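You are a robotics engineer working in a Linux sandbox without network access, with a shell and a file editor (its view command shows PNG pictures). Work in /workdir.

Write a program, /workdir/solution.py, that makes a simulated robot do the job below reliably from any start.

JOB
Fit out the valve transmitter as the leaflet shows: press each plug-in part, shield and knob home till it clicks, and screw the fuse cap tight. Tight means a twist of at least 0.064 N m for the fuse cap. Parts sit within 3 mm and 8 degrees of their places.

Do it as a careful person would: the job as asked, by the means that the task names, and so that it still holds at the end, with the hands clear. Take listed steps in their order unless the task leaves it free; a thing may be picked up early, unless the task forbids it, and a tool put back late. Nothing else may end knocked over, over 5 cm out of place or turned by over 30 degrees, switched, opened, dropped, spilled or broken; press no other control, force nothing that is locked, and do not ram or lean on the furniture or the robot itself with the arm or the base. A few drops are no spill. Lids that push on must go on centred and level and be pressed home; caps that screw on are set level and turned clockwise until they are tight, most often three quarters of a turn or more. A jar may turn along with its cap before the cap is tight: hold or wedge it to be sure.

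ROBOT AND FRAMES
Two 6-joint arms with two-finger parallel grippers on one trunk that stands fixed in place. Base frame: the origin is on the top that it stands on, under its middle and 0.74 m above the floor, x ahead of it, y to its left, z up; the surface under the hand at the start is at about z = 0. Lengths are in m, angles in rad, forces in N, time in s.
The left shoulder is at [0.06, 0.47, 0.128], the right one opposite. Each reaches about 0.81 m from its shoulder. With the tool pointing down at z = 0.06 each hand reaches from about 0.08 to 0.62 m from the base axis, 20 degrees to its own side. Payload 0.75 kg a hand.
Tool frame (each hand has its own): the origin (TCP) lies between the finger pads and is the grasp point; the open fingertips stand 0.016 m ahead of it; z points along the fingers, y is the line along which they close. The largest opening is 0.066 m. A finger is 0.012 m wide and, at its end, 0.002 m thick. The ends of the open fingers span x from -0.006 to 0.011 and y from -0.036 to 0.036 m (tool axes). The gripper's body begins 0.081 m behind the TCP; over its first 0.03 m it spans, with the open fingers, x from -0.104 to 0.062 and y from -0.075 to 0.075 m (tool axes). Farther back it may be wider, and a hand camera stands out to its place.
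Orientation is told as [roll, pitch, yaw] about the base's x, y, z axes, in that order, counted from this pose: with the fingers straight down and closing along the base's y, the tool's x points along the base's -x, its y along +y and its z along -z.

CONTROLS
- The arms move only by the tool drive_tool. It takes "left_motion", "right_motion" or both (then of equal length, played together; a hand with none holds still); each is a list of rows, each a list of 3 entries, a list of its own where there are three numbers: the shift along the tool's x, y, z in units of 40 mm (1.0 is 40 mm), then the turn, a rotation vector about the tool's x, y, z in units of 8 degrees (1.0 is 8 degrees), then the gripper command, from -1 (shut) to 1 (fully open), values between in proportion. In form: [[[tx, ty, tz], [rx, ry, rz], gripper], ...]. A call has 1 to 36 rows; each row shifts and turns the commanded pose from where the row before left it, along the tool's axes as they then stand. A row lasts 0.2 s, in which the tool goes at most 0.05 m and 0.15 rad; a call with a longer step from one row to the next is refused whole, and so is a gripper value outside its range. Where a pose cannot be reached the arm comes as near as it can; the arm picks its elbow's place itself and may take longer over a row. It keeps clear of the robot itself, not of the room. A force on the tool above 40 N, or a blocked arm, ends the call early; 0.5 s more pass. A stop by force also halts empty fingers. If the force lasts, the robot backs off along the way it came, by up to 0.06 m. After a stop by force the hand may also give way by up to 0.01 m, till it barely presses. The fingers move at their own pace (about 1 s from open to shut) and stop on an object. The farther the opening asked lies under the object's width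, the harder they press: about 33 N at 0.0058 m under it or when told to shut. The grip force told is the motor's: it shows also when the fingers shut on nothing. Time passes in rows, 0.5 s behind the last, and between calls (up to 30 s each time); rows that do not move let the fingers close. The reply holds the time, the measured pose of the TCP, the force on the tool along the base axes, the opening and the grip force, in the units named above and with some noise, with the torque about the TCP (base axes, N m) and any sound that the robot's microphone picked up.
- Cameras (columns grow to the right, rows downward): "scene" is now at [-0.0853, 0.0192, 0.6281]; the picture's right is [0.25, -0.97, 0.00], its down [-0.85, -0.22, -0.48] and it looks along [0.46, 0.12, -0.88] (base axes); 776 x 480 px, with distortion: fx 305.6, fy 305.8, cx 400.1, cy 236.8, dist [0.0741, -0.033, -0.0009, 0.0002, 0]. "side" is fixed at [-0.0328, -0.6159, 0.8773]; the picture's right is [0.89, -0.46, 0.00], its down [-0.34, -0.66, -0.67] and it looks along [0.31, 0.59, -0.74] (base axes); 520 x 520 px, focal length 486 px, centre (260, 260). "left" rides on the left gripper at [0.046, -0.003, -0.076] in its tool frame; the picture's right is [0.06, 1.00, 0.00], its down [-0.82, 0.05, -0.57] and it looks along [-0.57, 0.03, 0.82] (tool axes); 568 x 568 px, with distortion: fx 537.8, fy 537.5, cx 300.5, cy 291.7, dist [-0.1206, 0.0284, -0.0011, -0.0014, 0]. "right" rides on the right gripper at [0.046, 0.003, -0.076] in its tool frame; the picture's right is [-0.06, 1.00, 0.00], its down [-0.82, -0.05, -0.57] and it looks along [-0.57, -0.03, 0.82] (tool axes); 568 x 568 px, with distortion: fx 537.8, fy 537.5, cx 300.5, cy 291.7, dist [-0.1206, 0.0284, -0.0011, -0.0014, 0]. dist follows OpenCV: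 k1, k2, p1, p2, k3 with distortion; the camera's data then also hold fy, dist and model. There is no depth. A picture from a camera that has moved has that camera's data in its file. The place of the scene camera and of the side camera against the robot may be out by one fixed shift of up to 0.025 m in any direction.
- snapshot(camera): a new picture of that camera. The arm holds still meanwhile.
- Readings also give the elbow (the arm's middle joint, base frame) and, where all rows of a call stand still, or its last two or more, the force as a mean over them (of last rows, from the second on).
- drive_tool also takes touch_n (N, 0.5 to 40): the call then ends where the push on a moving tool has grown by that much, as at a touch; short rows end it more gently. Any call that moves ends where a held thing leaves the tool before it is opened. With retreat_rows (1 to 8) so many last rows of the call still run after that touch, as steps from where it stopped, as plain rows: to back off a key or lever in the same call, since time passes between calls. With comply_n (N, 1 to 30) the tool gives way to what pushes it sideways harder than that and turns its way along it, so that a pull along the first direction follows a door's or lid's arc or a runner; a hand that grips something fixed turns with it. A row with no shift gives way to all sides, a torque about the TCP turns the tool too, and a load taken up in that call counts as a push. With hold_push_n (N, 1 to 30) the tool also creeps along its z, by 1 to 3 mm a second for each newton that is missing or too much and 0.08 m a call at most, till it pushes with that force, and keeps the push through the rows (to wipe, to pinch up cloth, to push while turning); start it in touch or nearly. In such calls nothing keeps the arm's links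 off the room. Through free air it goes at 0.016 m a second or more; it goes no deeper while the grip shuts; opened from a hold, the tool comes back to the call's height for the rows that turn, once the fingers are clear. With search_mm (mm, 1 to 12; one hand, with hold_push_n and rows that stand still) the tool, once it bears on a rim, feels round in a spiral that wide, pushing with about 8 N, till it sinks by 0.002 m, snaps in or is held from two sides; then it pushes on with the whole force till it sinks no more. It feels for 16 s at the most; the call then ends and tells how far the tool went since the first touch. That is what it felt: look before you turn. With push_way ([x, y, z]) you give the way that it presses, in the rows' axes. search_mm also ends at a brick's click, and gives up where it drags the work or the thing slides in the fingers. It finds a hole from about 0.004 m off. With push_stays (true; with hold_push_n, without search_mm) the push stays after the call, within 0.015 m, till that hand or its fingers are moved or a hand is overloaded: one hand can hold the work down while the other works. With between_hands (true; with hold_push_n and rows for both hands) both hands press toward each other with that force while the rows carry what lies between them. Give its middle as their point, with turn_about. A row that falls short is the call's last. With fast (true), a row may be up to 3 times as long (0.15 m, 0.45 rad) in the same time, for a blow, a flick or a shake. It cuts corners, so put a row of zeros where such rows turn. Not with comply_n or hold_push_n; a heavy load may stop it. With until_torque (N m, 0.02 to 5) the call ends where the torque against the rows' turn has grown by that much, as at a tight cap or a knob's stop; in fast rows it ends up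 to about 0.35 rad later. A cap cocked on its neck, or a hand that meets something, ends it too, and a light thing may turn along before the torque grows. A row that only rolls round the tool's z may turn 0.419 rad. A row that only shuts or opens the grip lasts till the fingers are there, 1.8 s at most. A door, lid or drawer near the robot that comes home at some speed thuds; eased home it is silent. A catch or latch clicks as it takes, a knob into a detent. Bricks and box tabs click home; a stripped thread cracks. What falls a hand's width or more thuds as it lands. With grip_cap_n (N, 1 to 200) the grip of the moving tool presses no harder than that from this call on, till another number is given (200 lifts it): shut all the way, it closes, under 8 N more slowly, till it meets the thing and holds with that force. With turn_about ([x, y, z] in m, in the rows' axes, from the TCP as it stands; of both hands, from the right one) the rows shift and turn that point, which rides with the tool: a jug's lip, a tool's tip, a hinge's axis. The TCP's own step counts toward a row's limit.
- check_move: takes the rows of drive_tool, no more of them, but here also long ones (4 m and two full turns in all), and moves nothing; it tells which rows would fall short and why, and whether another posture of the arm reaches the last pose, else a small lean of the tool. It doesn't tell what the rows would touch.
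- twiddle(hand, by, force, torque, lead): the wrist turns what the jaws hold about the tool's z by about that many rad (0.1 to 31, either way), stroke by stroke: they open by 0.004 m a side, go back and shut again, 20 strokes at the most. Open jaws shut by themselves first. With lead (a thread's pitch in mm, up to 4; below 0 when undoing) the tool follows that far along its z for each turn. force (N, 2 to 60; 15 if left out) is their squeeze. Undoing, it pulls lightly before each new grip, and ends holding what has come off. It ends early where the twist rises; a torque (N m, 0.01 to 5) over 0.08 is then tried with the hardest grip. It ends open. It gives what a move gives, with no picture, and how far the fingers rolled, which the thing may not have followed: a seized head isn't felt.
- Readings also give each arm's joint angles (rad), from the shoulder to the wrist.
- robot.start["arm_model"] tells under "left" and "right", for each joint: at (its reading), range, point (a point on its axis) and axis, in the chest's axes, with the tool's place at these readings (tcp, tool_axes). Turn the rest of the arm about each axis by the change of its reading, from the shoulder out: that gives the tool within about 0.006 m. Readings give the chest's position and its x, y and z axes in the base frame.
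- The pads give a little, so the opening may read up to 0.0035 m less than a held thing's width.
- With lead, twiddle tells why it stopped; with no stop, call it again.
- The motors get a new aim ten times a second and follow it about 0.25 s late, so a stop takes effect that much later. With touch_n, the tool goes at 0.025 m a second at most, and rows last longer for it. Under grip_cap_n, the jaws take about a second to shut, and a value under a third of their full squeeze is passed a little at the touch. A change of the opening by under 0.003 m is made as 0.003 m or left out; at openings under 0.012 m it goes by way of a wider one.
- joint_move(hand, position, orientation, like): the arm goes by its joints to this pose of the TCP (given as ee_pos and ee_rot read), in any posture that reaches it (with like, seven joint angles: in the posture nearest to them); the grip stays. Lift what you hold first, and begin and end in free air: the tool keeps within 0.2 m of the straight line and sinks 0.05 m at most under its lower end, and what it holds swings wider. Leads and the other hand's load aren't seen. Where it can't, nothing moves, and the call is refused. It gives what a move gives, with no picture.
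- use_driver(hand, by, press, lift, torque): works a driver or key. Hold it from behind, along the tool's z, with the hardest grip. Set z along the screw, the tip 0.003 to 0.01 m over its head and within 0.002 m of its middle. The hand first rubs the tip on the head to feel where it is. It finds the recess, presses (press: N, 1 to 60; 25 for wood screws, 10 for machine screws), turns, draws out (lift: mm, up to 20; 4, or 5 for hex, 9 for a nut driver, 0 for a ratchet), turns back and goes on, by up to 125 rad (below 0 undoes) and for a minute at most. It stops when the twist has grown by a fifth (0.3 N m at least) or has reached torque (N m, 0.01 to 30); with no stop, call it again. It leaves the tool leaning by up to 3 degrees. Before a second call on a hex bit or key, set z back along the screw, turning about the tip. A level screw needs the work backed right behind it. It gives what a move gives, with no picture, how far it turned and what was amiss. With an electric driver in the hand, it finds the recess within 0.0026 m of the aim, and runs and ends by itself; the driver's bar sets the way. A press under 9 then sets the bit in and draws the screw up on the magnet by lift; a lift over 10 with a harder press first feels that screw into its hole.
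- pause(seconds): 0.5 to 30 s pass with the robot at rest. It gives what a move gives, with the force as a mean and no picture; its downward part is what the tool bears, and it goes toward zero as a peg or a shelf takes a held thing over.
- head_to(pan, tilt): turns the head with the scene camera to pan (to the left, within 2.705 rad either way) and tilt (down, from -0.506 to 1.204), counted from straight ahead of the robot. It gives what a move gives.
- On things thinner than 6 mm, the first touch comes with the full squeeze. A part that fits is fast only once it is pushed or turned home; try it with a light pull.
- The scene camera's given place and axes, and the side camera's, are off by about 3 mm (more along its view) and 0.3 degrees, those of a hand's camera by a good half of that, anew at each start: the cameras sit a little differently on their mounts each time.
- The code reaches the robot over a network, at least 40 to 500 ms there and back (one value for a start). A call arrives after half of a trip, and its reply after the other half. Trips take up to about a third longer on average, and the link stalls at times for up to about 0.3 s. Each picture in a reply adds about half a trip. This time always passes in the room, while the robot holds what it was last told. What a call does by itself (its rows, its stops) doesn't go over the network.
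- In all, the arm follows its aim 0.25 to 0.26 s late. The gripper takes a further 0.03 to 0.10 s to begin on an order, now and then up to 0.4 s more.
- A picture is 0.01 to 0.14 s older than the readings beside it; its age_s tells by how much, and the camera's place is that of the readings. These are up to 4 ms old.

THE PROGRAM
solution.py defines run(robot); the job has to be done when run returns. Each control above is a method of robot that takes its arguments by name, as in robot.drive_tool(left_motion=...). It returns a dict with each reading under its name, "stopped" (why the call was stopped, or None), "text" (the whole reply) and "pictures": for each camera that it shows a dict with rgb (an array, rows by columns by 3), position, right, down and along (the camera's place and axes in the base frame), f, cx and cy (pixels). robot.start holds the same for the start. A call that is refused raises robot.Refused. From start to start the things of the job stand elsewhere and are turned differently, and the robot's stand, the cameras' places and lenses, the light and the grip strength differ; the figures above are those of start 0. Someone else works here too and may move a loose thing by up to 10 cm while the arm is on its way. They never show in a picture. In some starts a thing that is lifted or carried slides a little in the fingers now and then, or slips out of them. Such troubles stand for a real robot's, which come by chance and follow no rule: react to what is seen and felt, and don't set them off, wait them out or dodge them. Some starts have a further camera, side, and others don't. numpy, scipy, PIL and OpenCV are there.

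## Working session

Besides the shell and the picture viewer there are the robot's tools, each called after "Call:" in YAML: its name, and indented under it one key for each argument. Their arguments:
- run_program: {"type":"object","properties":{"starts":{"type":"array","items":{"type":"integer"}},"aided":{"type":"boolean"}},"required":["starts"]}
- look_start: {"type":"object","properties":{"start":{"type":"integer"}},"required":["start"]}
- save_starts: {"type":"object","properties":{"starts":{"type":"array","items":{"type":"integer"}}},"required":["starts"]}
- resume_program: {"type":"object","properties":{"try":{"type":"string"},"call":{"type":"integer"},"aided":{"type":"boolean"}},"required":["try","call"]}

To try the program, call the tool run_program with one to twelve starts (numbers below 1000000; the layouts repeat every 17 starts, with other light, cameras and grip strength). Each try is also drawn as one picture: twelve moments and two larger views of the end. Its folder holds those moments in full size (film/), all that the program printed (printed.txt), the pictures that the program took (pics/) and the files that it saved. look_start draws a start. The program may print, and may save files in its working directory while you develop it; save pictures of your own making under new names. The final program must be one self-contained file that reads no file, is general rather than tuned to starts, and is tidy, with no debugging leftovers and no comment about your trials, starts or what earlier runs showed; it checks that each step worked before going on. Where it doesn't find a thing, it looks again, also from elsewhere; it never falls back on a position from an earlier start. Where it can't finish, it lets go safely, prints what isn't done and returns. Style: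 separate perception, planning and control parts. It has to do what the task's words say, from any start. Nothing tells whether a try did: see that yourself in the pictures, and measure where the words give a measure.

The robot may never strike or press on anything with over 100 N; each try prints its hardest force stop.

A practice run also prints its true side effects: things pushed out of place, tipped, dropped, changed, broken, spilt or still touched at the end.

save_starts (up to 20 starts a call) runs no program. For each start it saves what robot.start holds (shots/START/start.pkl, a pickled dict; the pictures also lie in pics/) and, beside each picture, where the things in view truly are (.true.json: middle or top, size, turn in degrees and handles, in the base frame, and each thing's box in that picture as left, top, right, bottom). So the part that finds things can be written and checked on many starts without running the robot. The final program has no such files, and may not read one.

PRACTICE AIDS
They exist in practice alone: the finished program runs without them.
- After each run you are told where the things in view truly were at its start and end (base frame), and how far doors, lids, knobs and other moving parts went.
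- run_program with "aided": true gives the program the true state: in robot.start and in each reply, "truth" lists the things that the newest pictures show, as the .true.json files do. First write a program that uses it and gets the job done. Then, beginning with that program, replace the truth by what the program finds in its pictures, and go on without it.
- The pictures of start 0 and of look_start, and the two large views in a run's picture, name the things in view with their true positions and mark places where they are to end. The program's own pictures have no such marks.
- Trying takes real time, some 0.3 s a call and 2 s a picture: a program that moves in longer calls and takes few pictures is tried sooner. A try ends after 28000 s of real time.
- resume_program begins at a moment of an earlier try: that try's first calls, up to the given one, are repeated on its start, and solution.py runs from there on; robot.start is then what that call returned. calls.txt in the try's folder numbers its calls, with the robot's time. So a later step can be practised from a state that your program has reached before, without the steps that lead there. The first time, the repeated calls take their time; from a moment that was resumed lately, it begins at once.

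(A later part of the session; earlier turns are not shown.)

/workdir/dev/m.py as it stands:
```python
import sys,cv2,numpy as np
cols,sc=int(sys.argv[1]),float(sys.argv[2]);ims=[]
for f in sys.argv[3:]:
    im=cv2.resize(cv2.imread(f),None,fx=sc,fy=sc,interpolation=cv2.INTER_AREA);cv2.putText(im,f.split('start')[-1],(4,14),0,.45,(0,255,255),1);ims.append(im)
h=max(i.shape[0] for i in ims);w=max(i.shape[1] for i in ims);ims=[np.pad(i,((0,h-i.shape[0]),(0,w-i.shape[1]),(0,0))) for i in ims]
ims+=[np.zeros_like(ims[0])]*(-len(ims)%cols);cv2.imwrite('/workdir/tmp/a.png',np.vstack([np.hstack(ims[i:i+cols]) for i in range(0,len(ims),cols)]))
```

```bash
cd /workdir && ls runs/047_start141 | head -50; sed 's/  */ /g' runs/047_start141/out.txt | cut -c1-300 | grep -a -n "" | sed -n '40,140p'
```

```text
calls.txt
film
film.png
o0109_examine.jpg
o0111_examine.jpg
o0113_pre.jpg
o0121_ref.jpg
o0123_held.jpg
o0125_held.jpg
o0141_pre.jpg
o0150_ref.jpg
o0152_held.jpg
o0154_held.jpg
o0174_pre.jpg
o0183_ref.jpg
o0185_held.jpg
o0187_held.jpg
o0197_pre.jpg
o0208_ref.jpg
o0210_held.jpg
o0212_held.jpg
o0233_pre.jpg
o0241_ref.jpg
o0243_held.jpg
o0245_held.jpg
o0254_seated.jpg
o0262_examine.jpg
o0264_examine.jpg
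o0272_examine.jpg
o0274_examine.jpg
o0293_examine.jpg
o0295_examine.jpg
o0343_examine.jpg
o0345_examine.jpg
out.txt
pics
pics.pkl
printed.txt
solution.py
state0.pkl
state1.pkl
state2.pkl
state3.pkl
state4.pkl
40:travel left 2 None [-4.8 -4.1 6.6 -1.2 -1.1 -1.7]
41:travel left 2 None [ 2. -3.5 2.2 -0.4 0.2 1.7]
42:travel left 2 None [ 0.5 2.3 3.1 1.2 -2.3 2.2]
43:travel left 2 None [ 1.5 0.7 5.9 -1. -6.4 -2.2]
44:travel left 2 None [ 2. -1.6 2.8 -0. -5.8 -0.5]
45:travel left 2 None [ 4.4 4.4 -1.4 1. -5.4 2.9]
46:travel left 2 None [-0.6 1.6 -5.8 -4.3 4.8 7.2]
47:travel left 2 None [-0.1 -6.3 12.4 1.1 -4.5 -5. ]
48:travel left 2 None [-3. -1.6 0.2 2.5 2.9 -2.8]
49:travel left 2 None [ -3.5 17. -35.2 -0.1 15.6 -5.3]
50:travel left 2 None [-3.1 1.7 4.5 0.4 -3.8 -1.4]
51:travel left 2 None [-3.3 4.9 0.5 -5.2 -3.6 -4.6]
52:travel left 2 None [-25.3 1.3 0.6 -5.1 12.3 -20.9]
53: way round output valve 0.312 1.047 0.422
54: way round output valve 0.302 0.979 0.376
55: way round coil -0.162 1.057 1.053
56: way round shield 0.357 1.221 1.213
57: way round shield 0.377 1.186 1.181
58: way round shield 0.149 1.025 1.032
59: way round relay 0.105 0.894 0.685
60: way round small valve 0.344 1.058 0.918
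61: way round small valve 0.637 0.948 0.756
62: way round small valve 0.34 0.901 0.836
63: way round red crystal -0.096 1.073 1.11
64: way round yellow crystal 0.334 1.031 1.034
65: way round blue crystal 0.227 1.12 1.122
66:search None 47 {} [('output valve', 'lying', 1.05), ('output valve', 'lying', 0.98), ('coil', 'lying', 1.05), ('shield', 'lying', 1.22), ('shield', 'lying', 1.19), ('shield', 'lying', 1.03), ('relay', 'lying', 0.89), ('fuse cap', 'standing', 1.1), ('small valve', 'lying', 1.06), ('small valve', 'lyi
67:STEP 0 coil #107 clicks 0
68:travel left 3 None [-4.4 3.8 -9.5 1.7 9.2 -6. ]
69:travel left 2 None [-1.1 0.3 -2.5 -1.6 -1.6 4.7]
70: track [57.6 57.6 57.5 57.1] [array([-1.1, -0.2, 0. ]), array([-1.1, -0.2, 0. ]), array([-1. , -0.1, 0.5]), array([-1.1, -0.2, -0.1])]
71: track [61.5 61.6 61.5 61.6] [array([ 0.4, -0.3, -0.2]), array([ 0.4, -0.3, -0.2]), array([ 0.4, -0.3, -0. ]), array([ 0.4, -0.4, -0.3])]
72: way round coil 0.614 1.069 1.043
73: examine coil 1.069 2
74:MOVE #111 t=375.2 coil lying [558.2 346.8 15. ] left tau -55 [-6. 0. 48.] -> fitted [351.9 -74.4 57. ] cost 10.921 47.0 47.0 cpu 79
75:travel left 2 None [-0.2 2.9 -2. 7.3 -1.9 -5.9]
76: track [55.4 55.5 55.2 56.2] [array([ 0.3, 0.3, -0.4]), array([ 0.3, 0.3, -0.4]), array([ 0.3, 0.3, -0.7]), array([ 0.3, 0.3, -0.2])]
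77: before grasp 0.554 0.755 [-0. -0. -0.4 7.5 1.8 -0. ]
78: TRUE pre #113 [2. 0.5 0.1] (90, 7.0) 89.549
79: settle [-0.3 -0.5 -0. 2.1 1.6 -2.3] [-1.4 0.2 -0.6 -1.1 2. 3.2]
80: settle [ 0.2 -0.1 -0.5 1.6 2.1 -6.1] [ 1. 1.2 -0.8 -3.3 -2.3 9.6]
81: shut 28.3 31.0 [ 0.2 -0.1 -0.5] [ 0.4 -0.1 -0.3]
82: in hand 0.453 [-0. -0.4 0.2 -3.7 0.9 -0. ]
83: in hand 0.461 [-0.1 -0.4 0. -3.7 0.9 -0. ]
84: TRUE ref #121 [ 3. 0.6 -0. ] (90, 109.0) 89.579
85: slide 0.0 [0. 0.] 0.479 0.479 0.479 down [-0.6 0.8]
86: in hand 0.494 [-0.1 -0. -0. 0.2 0.9 -0. ]
87: TRUE held #123 [3. 0.4 0.2] (90, 56.0) 89.323
88:travel left 4 None [ 1.4 -6.5 10.5 -1.4 -1.7 4.1]
89: slide 0.0 [0. 0.] 0.377 0.377 0.377 down [0.8 0.6]
90: in hand 0.536 [ 0.1 0.1 -0.1 0.2 0.7 0. ]
91: TRUE held #125 [ 2.4 1.7 -1.5] (1, 83.0) 0.098
92: chassis [0. 0.] 0.0 0
93: settle [ 0.6 0.5 -1.4 5.6 1.6 -2.7] [ 1.3 5.1 -7.1 7.5 6.2 -6.1]
94: hover [-0.7 0.5 12.6 -3. 5. -2.7]
95: sink 0 [ 1. -0.1 4.9 0.4 -1.7 -1.4] [ 4.6 -6. -0.4]
96: sink 0 [ 0.8 -0.2 3.2 1.1 -4.9 0.5] [-0.2 1.6 1.1]
97: sink 0 [ 0.9 -0.2 3.3 1.1 -4.9 0.5] [ 0.3 -0.4 -0.4]
98: sink 3 [ 0.8 -0.2 3. 4.4 -3.4 -2.4] [ 2.7 -0.6 8.4]
99: sink 6 [ 0.8 -0.2 2.9 2.5 -4.1 0.1] [-0.3 0.1 9.2]
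100: sink 9 [ 1.1 -0. 2.9 -1.6 -6.4 4.3] [ 1.7 -1.6 14.4]
101: sink 12 [ 1.1 0. 2.9 -0.4 -6.6 3.9] [ 3. -3.8 14.1]
102: HEARD snap
103: sink 15 [ 1.3 0. 1.8 4.3 -3.3 2.7] [ 1.7 -2.3 16.2]
104: OUTCOME home [351.9 -74.4 57. ]
105: let go
106:STEP 1 output valve #138 clicks 0
107:MOVE #138 t=453.2 output valve lying [136.7 206.8 18.6] left tau -75 [-11. 0. 73.7] -> fitted [351.9 -8.4 59. ] cost 13.795 52.0 52.0 cpu 88
108:travel left 3 None [-1.3 1.7 -3. 0. 1. -2.4]
109: track [57.9 57.8 57.7 56.5] [array([ 0.3, -0.5, 0.2]), array([ 0.3, -0.6, 0.1]), array([ 0.3, -0.6, 0.4]), array([ 0.4, -0.6, -0.1])]
110: before grasp 0.579 0.746 [-0. 0.3 0.5 -2.6 -1. 0. ]
111: TRUE pre #141 [2.1 0.3 0.7] (86, 82.0) 86.743
112: way round output valve 0.274 0.747 0.198
113: settle [-0.8 0.3 0.6 1.3 0.6 3. ] [-1.2 -1.8 0.7 -1.5 2.1 -3.9]
114: settle [-0.9 1.1 -0.4 4.1 0.5 -2.6] [-2.4 0.1 2.6 1. 1.4 -0.6]
115: settle [-0. -0.6 -0.5 -3.2 -2.1 -2.4] [-1.5 0.4 0.5 1.1 -4.6 0.7]
116: shut 34.6 36.0 [-0. -0.6 -0.5] [ 0.3 -0.2 -0.4]
117: in hand 0.53 [-0.4 -0.5 0.6 -7. 1.1 -0. ]
118: in hand 0.53 [-0.6 -0.5 0.2 -7. 2.8 -0. ]
119: TRUE ref #150 [1.6 0.6 0.3] (86, 86.0) 86.901
120: slide 0.0 [0. 0.] 0.432 0.432 0.432 down [-0.2 0.9]
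121: in hand 0.56 [-0.2 -0.1 0.1 -1.6 2.7 0. ]
122: TRUE held #152 [2.1 0.4 0.6] (86, 84.0) 87.377
123:travel left 4 None [ 3. -0.3 0.4 2.9 -0.7 2.3]
124: slide 0.0 [0. 0.] 0.285 0.285 0.285 down [1. 0.3]
125: in hand 0.588 [-0.1 -0.1 0.1 -1.2 3. 0. ]
126: TRUE held #154 [ 2.6 1.3 -1.7] (1, 76.0) 0.351
127: chassis [ 0. -0.] 0.0 0
128: settle [ 1.2 -0.7 -0.3 -0.8 -1.1 -0.8] [ 0.4 4.9 -7.7 0.8 1.3 -1.2]
129: settle [-0.8 0.9 -3.4 4.8 2.8 -1.7] [0.1 3.9 3.4 2.1 0.3 2.3]
130: settle [ 0.7 -0.5 0.2 -1.5 -0.3 3.3] [ 0.1 0.2 -0.2 -2.5 -2.5 0.8]
131: hover [ 0.1 0.8 14.2 1. -1.1 3.3]
132: sink 0 [ 0. -0.3 9.1 0. -0.8 -0.2] [ 0.9 -0.5 -0.9]
133: sink 0 [ 0.6 -0.4 2.8 1.5 -3.2 -2. ] [ 2.8 -2.9 1.8]
134: sink 0 [ 0.7 -0.3 2.8 -1.1 -9.7 3.1] [ 2.6 -1.5 4.4]
135: sink 3 [ 0.7 -0.3 2.6 -1.4 -9.7 4.2] [ 1.8 -2. 7.9]
136: sink 6 [ 0.7 -0.2 2.4 -0.6 -9.9 5.1] [ 3.1 -1.3 10.9]
137: sink 9 [ 0.8 -0.1 2.4 -0.1 -10.1 7.1] [ 1.7 -0.9 13. ]
138: sink 12 [ 0.9 -0.1 2.4 0.4 -10.2 7. ] [ 2.7 -1. 14. ]
139: sink 15 [ 0.7 -0.4 2.1 3.7 -9.2 6.7] [ 2.4 -2.8 16.4]
140: sink 18 [ 0.6 -0.5 2. -0.7 -7.8 7.2] [ 5.8 -4.6 20.4]
```

```bash
cd /workdir && sed 's/  */ /g' runs/047_start141/out.txt | cut -c1-260 | grep -a -n "" | awk -F: '$1>=215' | grep -a -v "way round" | head -130 | grep -a -A200 "STEP 4" | head -90; cat runs/047_start141/printed.txt | head
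```

```text
234:STEP 4 cooler #254 clicks 0
235:DRAG cooler left [-22.6 -22.6 0. ] [[ -7.8 72.1 -68.8 1.9]
236: [ 81.3 44.6 37.5 33.1]
237: [ 57.7 -53. -62.1 3.5]]
238:travel left 3 None [-0.1 7. -5.8 1.2 -3. 4.6]
239: settle [-0.1 0.2 2. -8. -6.2 -1.3] [ -2.1 -16.4 2.4 1.4 2.4 -4.2]
240: nudge [ 0.7 0.2 1.2 -7.7 -4.7 1.4] [0.3 0.4 1.8]
241: nudge [-21.3 -23.7 0.6 -8. -5.2 0.1] [ 0.6 2.2 -0.1]
242:travel left 2 None [ 1.6 -5.8 -3.7 3.3 0.6 -0.7]
243:travel left 2 None [ 0.6 -2.2 -4.5 2.4 1.4 -0.4]
244: track [31.5 58.5] [array([-2.8, 6.5, -0. ]), array([-2.4, 10.1, 0. ])]
245: track [31.5 60.4] [array([-2.3, 7. , -0. ]), array([-2.4, 10.2, 0. ])]
246: examine cooler 0.941 2
247:DRAG cooler left [-22.6 -22.6 0. ] [[ 4.5 -63.5 -77.1 0.4]
248: [-70.7 -56.6 42.5 32.6]
249: [-70.6 52.6 -47.4 3.6]]
250:travel left 3 None [ 4.6 -3.8 -6.6 5.1 2.7 -1.2]
251: settle [-0.3 0.2 0.2 -1.4 -2.7 -0.1] [-1.6 -4. 1.8 -0.2 -1.4 -2. ]
252: nudge [ 0.4 -0. -0.6 -1. -0.8 1.4] [-0.6 -0.5 0.6]
253: nudge [-21.9 -21.4 -0.3 3.1 -1.7 -2.8] [-0.1 0.4 -0.7]
254:travel left 3 None [-2.7 -5.7 1.9 -2.2 -1.8 1.2]
255:travel left 2 None [ 3. -0.9 -0.3 2.5 -0.6 -1.6]
256: track [60.5 60.3] [array([-2.7, 11.8, -0. ]), array([-2.8, 12.2, 0. ])]
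257: track [60.3 61.4] [array([-2.6, 11.7, -0. ]), array([-2.8, 12.2, -0. ])]
258: examine cooler 1.022 2
259:DRAG cooler left [ -0. -32. 0.] [[ 48.9 -40.9 -77. -2.5]
260: [-23.1 -91.2 33.9 31.4]
261: [-84.1 1.2 -54. 2.3]]
262:travel left 3 None [ 1.6 2.1 1.4 1.9 -1.4 -0.2]
263: STOPPED out of reach
264: settle [ 0.8 1.5 9.1 5.6 1.4 -3.7] [ 3.1 -35.1 -2.1 12.6 34.3 -26.9]
265: STOPPED out of reach
266: settle [ 1.1 1. 7.9 -0.8 -1.7 -3.7] [ 3.2 -34.3 -1.3 12.1 27.1 -21.8]
267: STOPPED out of reach
268: settle [ 1.1 -0.1 5.8 -7.8 -4.5 -3.8] [ 1.6 -28.8 -1.8 9.3 16.9 -14.4]
269: STOPPED out of reach
270: settle [ 1.3 -0.3 5.3 -10.8 -5. -4.4] [ 2. -27.9 -1.8 9.3 14.4 -11. ]
271: examine cooler 0.0 0
272:travel left 2 None [-0.7 -6.3 2.7 0.4 -3.9 -9. ]
273:travel left 2 None [ 0.9 -4.1 2.5 0.1 -7.7 2.4]
274:travel left 2 None [ 3.1 5.7 1.2 1.1 -4.1 3.3]
275:travel left 2 None [-0.9 -6.2 0.3 -0.1 -0.9 -2.8]
276: track [60.2 60.8] [array([-9. , 3.3, 0. ]), array([-9.1, 3.5, 0. ])]
277: track [64.1 64.4] [array([-9.2, 3.4, 0. ]), array([-9.4, 3.6, 0. ])]
278: examine cooler 1.065 2
279:search [-0. 0.3 0. ] 2 {} [('shield', 'lying', 1.22), ('shield', 'lying', 1.19), ('shield', 'lying', 1.03), ('relay', 'lying', 0.89), ('fuse cap', 'standing', 1.1), ('small valve', 'lying', 1.06), ('small valve', 'lying', 0.95), ('small valve', 'lying', 0.9), 
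280:DRAG cooler left [ -0. -32. 0.] [[ -2. 62.9 -77.7 -3. ]
281: [ 78.1 49.4 38.1 32.9]
282: [ 62.4 -60. -50.1 3.5]]
283: STOPPED out of reach
284:travel left 3 out of reach [ 2.9 -121.8 -21.1 10.3 98. -119.8]
285: STOPPED out of reach
286:travel left 2 out of reach [ 1.6 -111. -20.2 9.1 85.3 -107.7]
287: STOPPED out of reach
288:travel left 2 out of reach [ 1.3 -105.1 -19.9 9.1 75.1 -96.2]
289:TROUBLE the left arm does not get through
290:DRAG cooler left [ -0. -32. 0.] [[-28.6 59.8 -74.9 -2.5]
291: [ 65.4 69.2 30.4 32.1]
292: [ 70. -40.3 -58.9 3.3]]
293: STOPPED out of reach
294:travel left 2 out of reach [ -4.7 -25.9 -33.7 8.1 133.2 209.3]
295: STOPPED out of reach
296:travel left 2 out of reach [ -3.3 -24.3 -32.8 8.8 122.5 192.4]
297: STOPPED out of reach
298:travel left 2 out of reach [ -2. -19.9 -30. 7.4 101.6 165.1]
299:TROUBLE the left arm does not get through
300:DRAG cooler left [ -0. -32. 0.] [[ 15.7 -60.8 -77.8 -2.6]
301: [-63.1 -66.8 39.5 32.6]
302: [-76. 42.9 -48.8 3.2]]
303: STOPPED out of reach
304:travel left 3 out of reach [10.9 -8. -8. -4.5 8.8 9.8]
305: STOPPED out of reach
306:travel left 2 out of reach [12.3 -7.8 -7. -5.3 8.8 11.4]
307: STOPPED out of reach
308:travel left 2 out of reach [12.6 -7.8 -6.3 -5.2 8.3 11.9]
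309:TROUBLE the left arm does not get through
310:DRAG cooler left [ -0. -32. 0.] [[ 53.2 -33. -78. -2.3]
311: [-11.5 -94.1 32. 31.2]
312: [-83.9 -8.1 -53.9 2.1]]
313:travel left 5 None [ 4.4 -1.6 1.2 2. 2.7 0.5]
314: STOPPED out of reach
315: settle [-0. 1.1 10.7 -0.2 0. 3.8] [ 3.1 -47.2 2.7 6.9 33. -30.5]
316: settle [-0.2 -0.9 -1.6 -3.5 -2.9 3.9] [-0.8 3.5 0.6 -4.4 -8.5 3. ]
317: STOPPED out of reach
318: relax refused it found no way there; nothing moved
319: examine cooler 0.0 0
320:travel left 2 None [-2. 4. -2.9 -3.1 -3.1 4. ]
321:travel left 2 None [-3.1 4.1 -4.2 -1.8 -4.9 6.9]
322: examine cooler 0.0 0
323:search [-0. 0.3 0. ] 2 {'cooler': 1} [('shield', 'lying', 1.22), ('shield', 'lying', 1.19), ('shield', 'lying', 1.03), ('relay', 'lying', 0.89), ('fuse cap', 'standing', 1.1), ('small valve', 'lying', 1.06), ('small valve', 'lying', 0.95), ('small valve', 'lyi
Trying again: the left arm does not get through.
Trying again: the left arm does not get through.
Trying again: the left arm does not get through.
Stopped: the cooler could not be fitted.
Not done: cooler, small valve, small valve, small valve, shield, shield, shield, relay, fuse, fuse cap, red crystal, yellow crystal, blue crystal, knob, knob
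```

```bash
cd /workdir && cat src/u_handle.py
```

```text
# ======================================================================
# Control: taking a part up and putting it down
# ======================================================================

FULL_GRIP = 200
FORCE_STEP, FIRM_FORCE, HOME_FORCE, PRESS_FORCE = 3, 15, 24, 36
# The push that a part gets at its rim. More would twist it in the fingers, or slew it against the valve that it covers.
RIM_FORCES = dict.fromkeys(KINDS, 6) | {"relay": 15, "shield": 3} | {name + " crystal": 9 for name in CRYSTAL_COLOURS}
GIVE = 0.4      # the share of a sideways miss that is left to the socket's guidance at each step
# Where to aim, try by try, while a part lands on its rim: along the way that it can slide in the fingers.
AIMS = np.array([0, 0, 2, -2, 4, -4]) * MM


def press_home(crew, planner, part):
    """Presses on top of a part that stands in its seat; says whether it clicked."""
    side, tool = planner.pressing(part) or (None, None)
    if side is None:
        return False
    arm, above = crew.arms[side], shift(z=0.025) @ tool
    crew.park(OTHER_SIDE[side])
    crew.travel(side, arm.kinematics.joints(above))
    arm.open_to(PRESSES[part.kind.name][1] * MM)
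    arm.relax()
    arm.go_straight(shift(z=0.007) @ tool, 0.15, True)
    arm.settle(shift(z=0.007) @ tool, np.array([0, 0, FINGER[0, 0]]))
    arm.go_straight(shift(z=0.001) @ tool, 0.11)
    trace("   press", side, tool[:3, :3] * 100)
    clicks, force, height = arm.clicks, 0, arm.miss(tool, np.zeros(3))[Z]
    while arm.clicks <= clicks and force <= PRESS_FORCE and height > -0.008:
        if arm.push(shift(z=height - 0.0015) @ tool, part.pose[:3, 3], force):
            break
        before, height = height, arm.miss(tool, np.zeros(3))[Z]
        trace("   press", force, arm.miss(tool, np.zeros(3)) * 1e3, np.array(arm.reply[side + "_force"]))
        force += 2 * FORCE_STEP * (before - height < 0.001)
    arm.ease_off()
    arm.go_straight(above, 0.25)
    return arm.clicks > clicks


def nudge_part(crew, planner, nudge):
    """Pushes a part along the table and looks where it has got to."""
    arm, hover = crew.arms[nudge.side], shift(z=0.012) @ nudge.tool
    planner.setbacks.append((nudge.side, nudge.tool))
    crew.park(OTHER_SIDE[nudge.side])
    arm.open_to(nudge.opening)
    crew.travel(nudge.side, arm.kinematics.joints(shift(z=0.03) @ nudge.tool))
    arm.relax()
    arm.go_straight(hover, 0.2, True)
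    arm.settle(hover, tries=3)
    for step in (0 * nudge.run, nudge.run) if is_near(arm.tool, hover, 0.004, 0.05) else ():
        if arm.go_straight(shift(*step) @ nudge.tool, 0.11):
            break
        trace("   nudge", arm.miss(nudge.tool, np.zeros(3)) * 1e3, np.array(arm.reply[nudge.side + "_force"]))
    share = np.clip(arm.miss(nudge.tool, np.zeros(3))[:3] @ nudge.run / NUDGE_LENGTH ** 2 - 0.2, 0, 1)
    arm.go_straight(shift(z=0.03) @ arm.tool, 0.2)
    nudge.part.pose = shift(*share * nudge.run) @ nudge.part.pose
    crew.examine(nudge.part)


class Handling:
    """Carries out one move."""

    def __init__(self, crew, planner, move):
        self.crew, self.bench, self.planner, self.move = crew, crew.bench, planner, move
        self.side, self.arm, self.part, self.kind = move.side, crew.arms[move.side], move.part, move.part.kind
        self.hold, self.earlier_clicks = None, crew.unexplained_clicks()

    def carry_out(self):
        try:
            tool = self.find_grasp()
            if tool is not None:
                self.take(tool)
                self.deliver()
        except MISHAPS:
            self.back_out()
            raise

    def fail(self, tool, reason):
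        self.planner.setbacks.append((self.side, tool))
        raise Trouble(reason % self.kind.name)

    def go(self, tool, load=NO_LOAD, without=()):
        self.crew.travel(self.side, self.arm.kinematics.joints(tool), load, without)

    def rise(self, height, pace=0.3):
        self.arm.go_straight(shift(z=height) @ self.arm.tool, pace)

    # ---- taking up

    def last_look(self, screens):
        """A picture of the part from just before the grasp, or else from elsewhere; in a list."""
        move, expected = self.move, self.move.start.pose
        view = view_before_grasp(self.crew.space(self.side, (), 0.0), self.bench.calibration.mounts[self.side],
                                 expected @ move.grasp, move.start.rise, self.part.middle, move.start.opening)
        if view:
            posture, opening = view
            self.crew.park(OTHER_SIDE[self.side])
            self.arm.open_to(min(self.arm.opening, opening))
            try:
                self.crew.travel(self.side, posture)
            except Trouble:
                self.fail(expected @ move.grasp, "there is no way to the %s")
            self.arm.open_to(opening)
            picture = self.crew.snap(self.side)
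            if len(edge_samples(picture, self.kind.outline, expected, screens)[0]) >= 25:
                return [picture]
        return self.crew.look_closely(self.part.middle, UP, screens)

    def find_grasp(self):
        """Gives the tool pose for the grasp, or None if the part is not as the plan took it to be."""
        move, part, expected = self.move, self.part, self.move.start.pose
        screens, part.pose = self.bench.screens_round(part), expected
        pictures = self.last_look(screens)
        if not pictures:
            self.fail(expected @ move.grasp, "there is no view of the %s")
        pose, evidence = track(pictures[0], part, screens)
        score = likeness(self.kind, pictures, [pose], screens)
        trace("   before grasp", evidence, score, to_vector(inverse(expected) @ pose) * 1e3)
        trace("PIC", "pre", pictures, [(self.kind.outline, pose)])
        lengthways = abs((pose - expected)[:3, 3] @ expected[:3, Z])    # windings and plates can feign a shift this way
        is_clear = evidence > LEAST_EVIDENCE and score > LEAST_SCORE / 2 and lengthways < 0.003
        if is_clear:
            part.pose = pose if part.posture == "racked" else slid_to(part, pose)
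        if is_clear and part.posture == "lying" and part.certainty < 1:
            is_clear = right_way_round(part, pictures, screens)[1] > -0.08
        if not is_clear:
            self.crew.examine(part, pictures)
            if part not in self.bench.parts:
                return None
            pose = pose if is_near(pose, part.pose, 0.0025, 0.05) else part.pose
        return pose @ move.grasp if is_near(expected @ move.grasp, pose @ move.grasp, 0.004, 0.09) else None

    def take(self, tool):
        arm, start = self.arm, self.move.start
        self.crew.park(OTHER_SIDE[self.side])
        above = start.raised(tool)
        arm.open_to(min(arm.opening, start.opening))
        try:
            if not is_near(arm.tool, above, 0.008, 0.15):
                self.go(above)
        except Trouble:
            self.fail(tool, "there is no way to the %s")
        arm.open_to(start.opening)
        arm.relax()
        for height, pace in ((max(start.rise - 0.009, 0.014), 0.3), (0.014, 0.2), (0.005, 0.15), (0.0, 0.1)):
            station = start.raised(tool, height)
            stopped = arm.go_straight(station, pace, height > 0.02)
            if height > 0.02:
                arm.settle(station, tolerance=0.0012, tries=3)
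            if stopped or arm.miss(station, np.zeros(3))[Z] > 0.0035:
                arm.go_straight(above, 0.3)
                self.fail(tool, "the fingers do not get down to the %s")
        arm.settle(tool, tolerance=0.0013, tries=2)
        before = arm.tool
        arm.set_grip(0, grip_cap_n=FULL_GRIP)
        trace("   shut", arm.opening * 1e3, self.move.width * 1e3, (before - tool)[:3, 3] * 1e3, (arm.tool - tool)[:3, 3] * 1e3)
        if not self.move.width - 0.0045 < arm.opening < self.move.width + 0.002:
            self.leave(above)
            if self.part.misses > 2:
                self.bench.write_off(self.part)
            self.fail(tool, "the fingers have missed the %s")
        guesses = [inverse(self.move.grasp @ inverse(tool) @ moment) for moment in (before, arm.tool)]
        picture = self.crew.snap(self.side)
        hold = Hold(self.kind, picture, arm.tool, guesses)
        trace("PIC", "ref", [picture], [(self.kind.outline, arm.tool @ hold.pose)])
        could_be_moved = self.part.posture != "racked" and not self.part.misses
        if could_be_moved and is_gripped_amiss(self.kind, picture, arm.tool, arm.tool @ hold.pose):
            self.leave(above)
            raise Trouble("the %s has been moved" % self.kind.name)
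        self.hold, self.part.seat = hold, None
        if start.way[:2].any():
            self.rise(0.006, 0.15)
        arm.go_straight(above, 0.25)
        self.check_hold()

    def leave(self, above):
        """Goes back up from a grasp that has failed."""
        self.arm.set_grip(self.move.start.opening)
        self.arm.go_straight(above, 0.3)
        self.part.misses += 1

    @property
    def held_pose(self):
        return self.arm.tool @ self.hold.pose

    def is_holding(self):
        return self.hold is not None and self.arm.opening > self.move.width - 0.0055

    def has_clicked(self):
        return self.crew.unexplained_clicks() > self.earlier_clicks

    def has_loosened_another(self):
        return self.crew.unexplained_clicks() < self.earlier_clicks

    def check_hold(self, was_pushed=False):
        """Sees how the part sits in the fingers now; gives the picture."""
        if not self.is_holding():
            raise Trouble("the %s has slipped out of the fingers" % self.kind.name)
        picture = self.crew.snap(self.side)
        self.hold.follow(picture, self.arm.tool, was_pushed)
        trace("PIC", "held", [picture], [(self.kind.outline, self.held_pose)])
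        return picture

    # ---- putting down

    def tool_over(self, pose, height):
        return shift(z=height) @ pose @ inverse(self.hold.pose)

    def height_over(self, pose):
        return self.held_pose[Z, 3] - pose[Z, 3]

    def head_for(self, places):
        """Plans anew, for the best of the places that the present hold suits, or else for the table."""
        grasp = inverse(self.hold.pose)
        move = self.planner.redirect(self.move, grasp, places) or self.planner.way_to_table(self.move, grasp)
        if move is None:
            raise Trouble("there is nowhere to put the %s" % self.kind.name)
        self.move = move

    def bring_over(self, was_pushed=False):
        """Carries the part to above its place; gives the picture taken there."""
        picture = None
        for _ in range(5):
            if not is_near(self.move.grasp, inverse(self.hold.pose), 0.003, 0.07):
                trace("   ADAPT", to_vector(inverse(self.move.grasp) @ inverse(self.hold.pose)) * 1e3)
                # It stays upright in a rack only if it is set down true, which cannot be counted on after a slide.
                self.head_for([] if self.move.place.posture == "racked" else [self.move.place])
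            elif picture:
                return picture
            end, lift = self.move.end.pose, self.move.place.lift
            try:
                self.go(self.tool_over(end, lift + 0.016 if lift else LEAST_RISE),
                        part_balls(self.kind, self.hold.pose), [self.part])
            except Trouble:
                if self.is_holding():
                    self.fail(self.tool_over(end, 0), "the %s does not get to its place")
            picture = self.check_hold(was_pushed and picture is None)
        raise Trouble("the %s keeps sliding in the fingers" % self.kind.name)

    def deliver(self):
        misses, outcome = 0, None
        while misses < len(AIMS):
            picture = self.bring_over(outcome is not None)
            place, target = self.move.place, self.move.end.pose
            self.arm.relax()
            if not place.lift:
                return self.set_down(target)
            aside = AIMS[misses] * unit(np.cross(self.arm.tool[:3, Y], UP))
            aim = shift(*aside) @ self.chassis_error(picture) @ target
            outcome = self.lower_in(aim, place, RIM_FORCES[self.kind.name] + FORCE_STEP * (misses > 0))
            trace("   OUTCOME", outcome, target[:3, 3] * 1e3)
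            if outcome == "home":
                return self.let_go(target, place.posture, place.seat)
            if outcome == "silent":
                self.part.misfits[place.seat] += 1
                others = self.planner.seats_for(self.part)
                if place.seat in others:
                    return self.press_in(target, place.seat)
                self.hold.pose = inverse(self.arm.tool) @ shift(z=-min(self.height_over(target), 0)) @ self.held_pose
                self.head_for([self.planner.seat_place(seat) for seat in others])
            self.rise(place.lift + 0.016 - self.height_over(target), 0.2)
            if outcome == "astray" or self.has_loosened_another():
                break
            misses = {"blocked": misses + 1, "stopped short": misses + 3, "silent": 0}[outcome]
        self.part.certainty = 0
        self.fail(self.tool_over(self.move.end.pose, 0), "the %s does not go in")

    def chassis_error(self, picture):
        """By how much the chassis shows away from where it is thought to be, round the place."""
        screens = [(part.kind.outline, part.pose) for part in self.bench.parts if part.seat]
        screens.append((self.kind.outline, self.held_pose))
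        chassis, target = self.bench.chassis, self.move.end.pose
        fit = fit_outline(picture, CHASSIS_OUTLINE, chassis, [0.0007] * 3 + [0.002] * 3, (3, 2, 1.5, 1), screens)
        error = (fit.pose @ inverse(chassis) @ target - target)[:2, 3]
        trace("   chassis", error * 1e3, fit.agreement, fit.count)
        sound = self.move.place.seat and fit.count > 100 and fit.agreement > 0.6 and np.linalg.norm(error) < 0.002
        return shift(*error) if sound else np.eye(4)

    def set_down(self, target):
        for height, pace in ((0.02, 0.3), (0.008, 0.2), (0.0, 0.1)):
            stopped = self.arm.go_straight(self.tool_over(target, height), pace, height > 0.01)
            if stopped or self.height_over(target) > max(height + 0.004, 0.007):
                self.rise(LEAST_RISE - height)
                self.fail(self.tool_over(target, 0), "something is under the %s")
        miss = (self.held_pose - target)[:2, 3]
        resting = shift(*miss, -target[Z, 3] + resting_pose(self.kind, self.move.place.posture)[Z, 3]) @ target
        self.arm.ease_off()
        self.let_go(resting, self.move.place.posture)

    def lower_to_rim(self, target, rim, lift):
        """Brings the part down to just over the rim that it has to pass; says whether it got there."""
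        for height in np.linspace(rim, lift, int((lift - rim) / 0.011) + 1)[::-1] + 0.003:
            tool = self.tool_over(target, height)
            if self.arm.go_straight(tool, 0.15, True) or self.height_over(target) > height + 0.007:
                return False
            self.arm.settle(tool, self.hold.pose[:3, 3], tries=5 if height < rim + 0.004 else 1)
            if self.height_over(target) > height + 0.004:
                return False
        trace("   hover", to_vector(inverse(target) @ self.held_pose) * 1e3)
        return True

    def lower_in(self, target, place, rim_force):
        """Lowers the part into its socket or hole, and pushes if it is to click.

        The outcome is "home"; "stopped short" of the rim; "blocked" at it; "silent": down, but without its click;
        or "astray": the hand has gone past the seat's depth without meeting it.
        """
        arm, seat = self.arm, place.seat
        rim = seat.depth if seat else place.lift - self.kind.pins * MM
        if not self.lower_to_rim(target, rim, place.lift):
            return "stopped short"
        clicks = bool(seat and seat.clicks)
        enough, home_force = 0.0015, HOME_FORCE + FORCE_STEP * self.part.misfits[seat]
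        if self.kind.name == "cooler":
            # It is let go as soon as it is on its valve, which a hand leaning on it would lever out of its socket.
            enough, rim_force = rim - 0.0035, 0
        force, height, is_down, aim = 0, self.height_over(target), False, target
        while force <= (home_force if is_down else rim_force) and height > (-0.012 if clicks else enough):
            if force == 0 and height > enough + 0.001 * clicks + 0.0005:
                step = 0.006 if height > rim else 0.009
                arm.go_straight(self.tool_over(aim, max(height - step, enough - 0.0015 * (not clicks))), 0.11)
            else:
                arm.push(self.tool_over(aim, height - 0.0015), aim[:3, 3], force)
            before, height = height, self.height_over(target)
            trace("   sink", force, to_vector(inverse(target) @ self.held_pose) * 1e3, np.array(arm.reply[self.side + "_force"]))
            slides = force > FIRM_FORCE and before - height > 0.0015 and height < -0.001
            is_down = clicks and height < rim - 0.003
            if slides or not self.is_holding() or is_down and self.has_clicked() or clicks and self.has_loosened_another():
                break
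            force += FORCE_STEP * (before - height < 0.001)
            if height < rim:
                aim = shift(*GIVE * (self.held_pose - aim)[:2, 3]) @ aim
        arm.ease_off()
        if self.has_clicked() if clicks else height < enough + 0.001:
            return "home"
        if not is_down or self.has_loosened_another():
            return "blocked"
        return "silent" if force >= FIRM_FORCE else "astray"

    def press_in(self, pose, seat):
        """Leaves the part in its seat and presses on its top, which takes more force than a grip can pass on."""
        self.let_go(pose, "racked", seat)
        if self.has_clicked() or press_home(self.crew, self.planner, self.part):
            self.part.posture = "fitted"
        else:
            self.part.certainty = 0

    def let_go(self, pose, posture, seat=None):
        self.arm.set_grip(self.move.end.opening)
        self.hold = None
        self.part.pose, self.part.posture, self.part.seat = pose, posture, seat
        self.rise(self.move.end.rise)
        trace("   let go")

    def back_out(self):
        """After trouble: puts down what the hand still holds, or notes where it was lost."""
        if self.hold is None:
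            return
        for _ in range(3):
            if not self.is_holding():
                break
            try:
                self.head_for([])
                self.bring_over()
                return self.set_down(self.move.end.pose)
            except Trouble:
                continue
        for _ in range(6 if self.is_holding() else 0):
            lower = shift(z=-0.007) @ self.arm.tool
            if self.arm.go_straight(lower, 0.11) or self.arm.miss(lower, np.zeros(3))[Z] > 0.005:
                break
        self.arm.ease_off()
        self.bench.lose(self.part, self.arm.tool[:3, 3])
        self.arm.set_grip(self.move.width + 0.008)
        self.rise(0.02)
```

```bash
cd /workdir && cat src/m_paths.py && cat dev/st.py dev/t72.py && python dev/m.py 3 0.9 runs/047_start141/o0262_examine.jpg runs/047_start141/o0272_examine.jpg runs/047_start141/o0293_examine.jpg runs/047_start141/o0295_examine.jpg runs/047_start141/o0343_examine.jpg runs/047_start141/o0345_examine.jpg
```

```text
# ======================================================================
# Planning: free space and paths
# ======================================================================

FAR = 0.04
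TRAVEL_CLEARANCE = 0.012
JOINT_WEIGHT = np.array([1.6, 1.6, 1.3, 0.8, 0.8, 0.6])
NO_LOAD = np.zeros((0, 4))


def arm_balls(kinematics, q, opening, load=NO_LOAD):
    """Centres (..., n, 3) and radii (n) of the balls on the upper arm, the forearm and the hand."""
    hand = np.concatenate([GRIPPER_BALLS, finger_balls(opening), load])
    groups = zip(kinematics.links(q), (UPPER_ARM_BALLS, FOREARM_BALLS, hand))
    return [(move_points(pose, balls[:, :3]), balls[:, 3]) for pose, balls in groups]


def gap_between(centres, radii, other_centres, other_radii):
    squares = (centres ** 2).sum(-1)[..., :, None] + (other_centres ** 2).sum(-1)[..., None, :]
    apart = np.sqrt(np.maximum(squares - 2 * centres @ np.swapaxes(other_centres, -1, -2), 0))
    return (apart - radii[:, None] - other_radii).min((-1, -2), initial=FAR + 0.02)


def gap_to_solids(centres, radii, solids, gap):
    """Narrows the gaps found so far, up to FAR, by those between each set of balls (m, n, 3) and the solids."""
    gap = np.minimum(gap, FAR)
    low, high = (centres - radii[:, None]).min(1), (centres + radii[:, None]).max(1)
    for solid in solids:
        middle = solid.pose[:3, 3]
        apart = np.maximum(low - middle - solid.extent, middle - solid.extent - high).max(1)
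        near = (apart < gap) & (gap > -0.006)
        if near.any():
            gap[near] = np.minimum(gap[near], (solid.distance(centres[near]) - radii).min(1))
    return gap


class FreeSpace:
    """What one arm has to keep clear of at present."""

    def __init__(self, kinematics, offsets, table_height, solids, other_q):
        side = kinematics.side
        self.side, self.kinematics, self.table_height = side, kinematics, table_height
        self.offsets, (self.low, self.high) = offsets, JOINT_RANGE[side] + offsets
        self.solids = solids + base_solids(OTHER_SIDE[side]) + POLE_SOLIDS
        groups = arm_balls(NOMINAL[OTHER_SIDE[side]], other_q, FULL_OPENING)
        centres, radii = (np.concatenate(column) for column in zip(*groups))
        self.other_arm = centres[radii > 0.012], radii[radii > 0.012] + 0.03

    def joint_room(self, q):
        """How far the joint nearest to its limit is from it; negative where q is out of range."""
        return np.nan_to_num(np.minimum(q - self.low, self.high - q).min(-1), nan=-1.0)

    def guard_gap(self, q):
        """How far the fingers are, by the robot's own reckoning, from where it does not let them go."""
        gaps, folded = np.full(len(q), FAR), np.flatnonzero(q[:, 2] > 1.7)
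        tools = NOMINAL[self.side].tool(q[folded] - self.offsets)
        near = np.linalg.norm(tools[:, :2, 3] - SHOULDER[self.side][:2], axis=1) < 0.22
        centres = move_points(tools[near], GUARDED_BALLS[:, :3])
        gaps[folded[near]] = gap_to_solids(centres, GUARDED_BALLS[:, 3], guard_solids(self.side), gaps[folded[near]])
        return gaps

    def clearance(self, q, opening, load=NO_LOAD):
        """The least gap, up to FAR, at each of the postures q (m, 6); negative where one is not usable."""
        return self.gaps(q, opening, load).min(0)

    def gaps(self, q, opening, load=NO_LOAD):
        """As clearance, with the gap between the table and the fingertips or their load told apart."""
        gaps = np.full((2, len(q)), -1.0)
        usable = np.flatnonzero(self.joint_room(q) > 0)
        for start in range(0, len(usable), 400):
            chunk = usable[start:start + 400]
            gaps[:, chunk] = self._gaps(q[chunk], opening, load)
        return gaps

    def _gaps(self, q, opening, load):
        upper, fore, hand = arm_balls(self.kinematics, q, opening, load)
        heights = hand[0][..., Z] - hand[1] - self.table_height
        own = len(GRIPPER_BALLS)
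        gap = np.min([heights[:, :own].min(1), (fore[0][..., Z] - fore[1]).min(1) - self.table_height, self.guard_gap(q)], 0)
        for balls, solids in ((hand, self.solids + base_solids(self.side)), (fore, self.solids), (upper, self.solids)):
            gap = gap_to_solids(*balls, solids, gap)
        clear = gap > -0.002
        bulky = hand[1] > 0.012
        upper, fore = (upper[0][clear], upper[1]), (fore[0][clear], fore[1])
        body = hand[0][clear][:, bulky], hand[1][bulky]
        sticking_out = hand[0][clear, :own - 3], hand[1][:own - 3]
        gap[clear] = np.min([gap[clear], gap_between(*body, *upper) - 0.015, gap_between(*sticking_out, *fore) + 0.025,
                             gap_between(*body, *self.other_arm), gap_between(*fore, *self.other_arm)], axis=0)
        return gap, heights[:, own:].min(1)


def joint_distance(a, b):
    return np.linalg.norm((a - b) * JOINT_WEIGHT, axis=-1)


def joint_line(start, end, step=0.03):
    return np.linspace(start, end, int(joint_distance(start, end) / step) + 2)


def straight_line(kinematics, start, end, step=0.004):
    """Postures that take the tool straight from one pose to another."""
    change = to_vector(inverse(start) @ end)
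    count = int(max(np.linalg.norm(change[:3]), 0.1 * np.linalg.norm(change[3:])) / step) + 2
    return kinematics.joints(np.array([blend(start, end, share) for share in np.linspace(0, 1, count)]))


class PathFinder:
    """Finds a way between two postures, as a list of corners in joint space."""

    def __init__(self, space, start, goal, opening, load):
        self.space, self.opening, self.load = space, opening, load
        self.ends = np.array([start, goal])
        self.end_gaps = space.clearance(self.ends, opening, load)
        self.random = np.random.default_rng(0)

    def is_free(self, a, b):
        line = joint_line(a, b)
        from_ends = joint_distance(line[:, None], self.ends)
        needed = np.minimum(TRAVEL_CLEARANCE, (self.end_gaps - 0.001 + 0.03 * from_ends).min(1))
        return (self.space.clearance(line, self.opening, self.load) >= needed).all()

    def raised(self, q):
        """Postures with the tool straight above where it is at q."""
        kinematics = self.space.kinematics
        above = kinematics.joints(shift(z=np.array([0.03, 0.07, 0.12])) @ kinematics.tool(q))
        return [q] + [p for p in above if self.space.joint_room(p) > 0 and self.is_free(q, p)]

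    def find(self):
        start, goal = self.ends
        if self.is_free(start, goal):
            return [start, goal]
        trees = [[[end, p] for p in self.raised(end)] for end in (start, goal)]
        for a, b in sorted(itertools.product(*trees), key=lambda pair: sum(joint_distance(*w) for w in pair)):
            if self.is_free(a[-1], b[-1]):
                return self.shortened(a + b[::-1])
        for round_number in range(600):
            low = np.maximum(self.ends.min(0) - 0.3 - round_number / 200, self.space.low)
            high = np.minimum(self.ends.max(0) + 0.3 + round_number / 200, self.space.high)
            sample = self.random.uniform(low, high)
            if self.space.clearance(sample[None], self.opening, self.load)[0] < TRAVEL_CLEARANCE:
                continue
            ways = [self.extend(tree, sample) for tree in trees]
            if all(ways):
                return self.shortened(ways[0] + ways[1][::-1])
        return None

    def extend(self, tree, sample):
        for way in sorted(tree, key=lambda w: joint_distance(w[-1], sample))[:3]:
            if self.is_free(way[-1], sample):
                tree.append(way + [sample])
                return tree[-1]
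        return None

    def shortened(self, corners):
        for _ in range(2):
            dense = [q for a, b in zip(corners, corners[1:]) for q in joint_line(a, b, 0.4)[:-1]] + [corners[-1]]
            corners, i = [dense[0]], 0
            while i < len(dense) - 1:
                i = next((j for j in range(len(dense) - 1, i + 1, -1) if self.is_free(dense[i], dense[j])), i + 1)
                corners.append(dense[i])
            corners.reverse()
        return corners
from lib import *
import lib,pickle,sys,time
import pics
np.set_printoptions(precision=3,suppress=True,linewidth=200)
def load_state(run,n):
    d=pickle.load(open(f'/workdir/runs/{run}/state{n}.pkl','rb'))
    b=Bench();b.calibration=Calibration(d['mounts'],d['first']);b.calibration.adopt(d['numbers']);b.leaflet=d['leaflet'];b.surveyed=True;b.table_colours=d['table']
    b.parts=[Part(KINDS[p[0]],*p[1:]) for p in d['parts']]
    pl=Planner(b);O=pl.open_seats
    for p in b.parts:
        if p.posture=='fitted':
            p.seat=min((s for s in O if s.kind==p.kind.name),key=lambda s:np.linalg.norm((s.pose(b.chassis)-p.pose)[:3,3]));O.remove(p.seat)
    return b,pl,d
def tau(g):return int(round(np.degrees(np.arctan2(g[2,0],-g[2,2]))))
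from st import *
b,pl,d=load_state(sys.argv[1],int(sys.argv[2]))
for _ in range(int(sys.argv[3])):
    t0=time.time();m=pl.next_move()
    if m is None:print('none');break
    if isinstance(m,Nudge):
        print('NUDGE',m.part.kind.name,m.side,(m.run*1e3).round(),m.opening,round(m.cost,1),round(time.time()-t0),flush=True);m.part.pose=shift(*.75*m.run)@m.part.pose
    else:
        print(m.part.kind.name,(m.part.middle*1e3).round(),m.side,tau(m.grasp),m.place.posture,round(m.cost,1),round(m.pick_cost,1),round(time.time()-t0),flush=True)
        m.part.pose,m.part.posture,m.part.seat=m.end.pose,m.place.posture,m.place.seat
        if m.place.seat:pl.open_seats.remove(m.place.seat)
```

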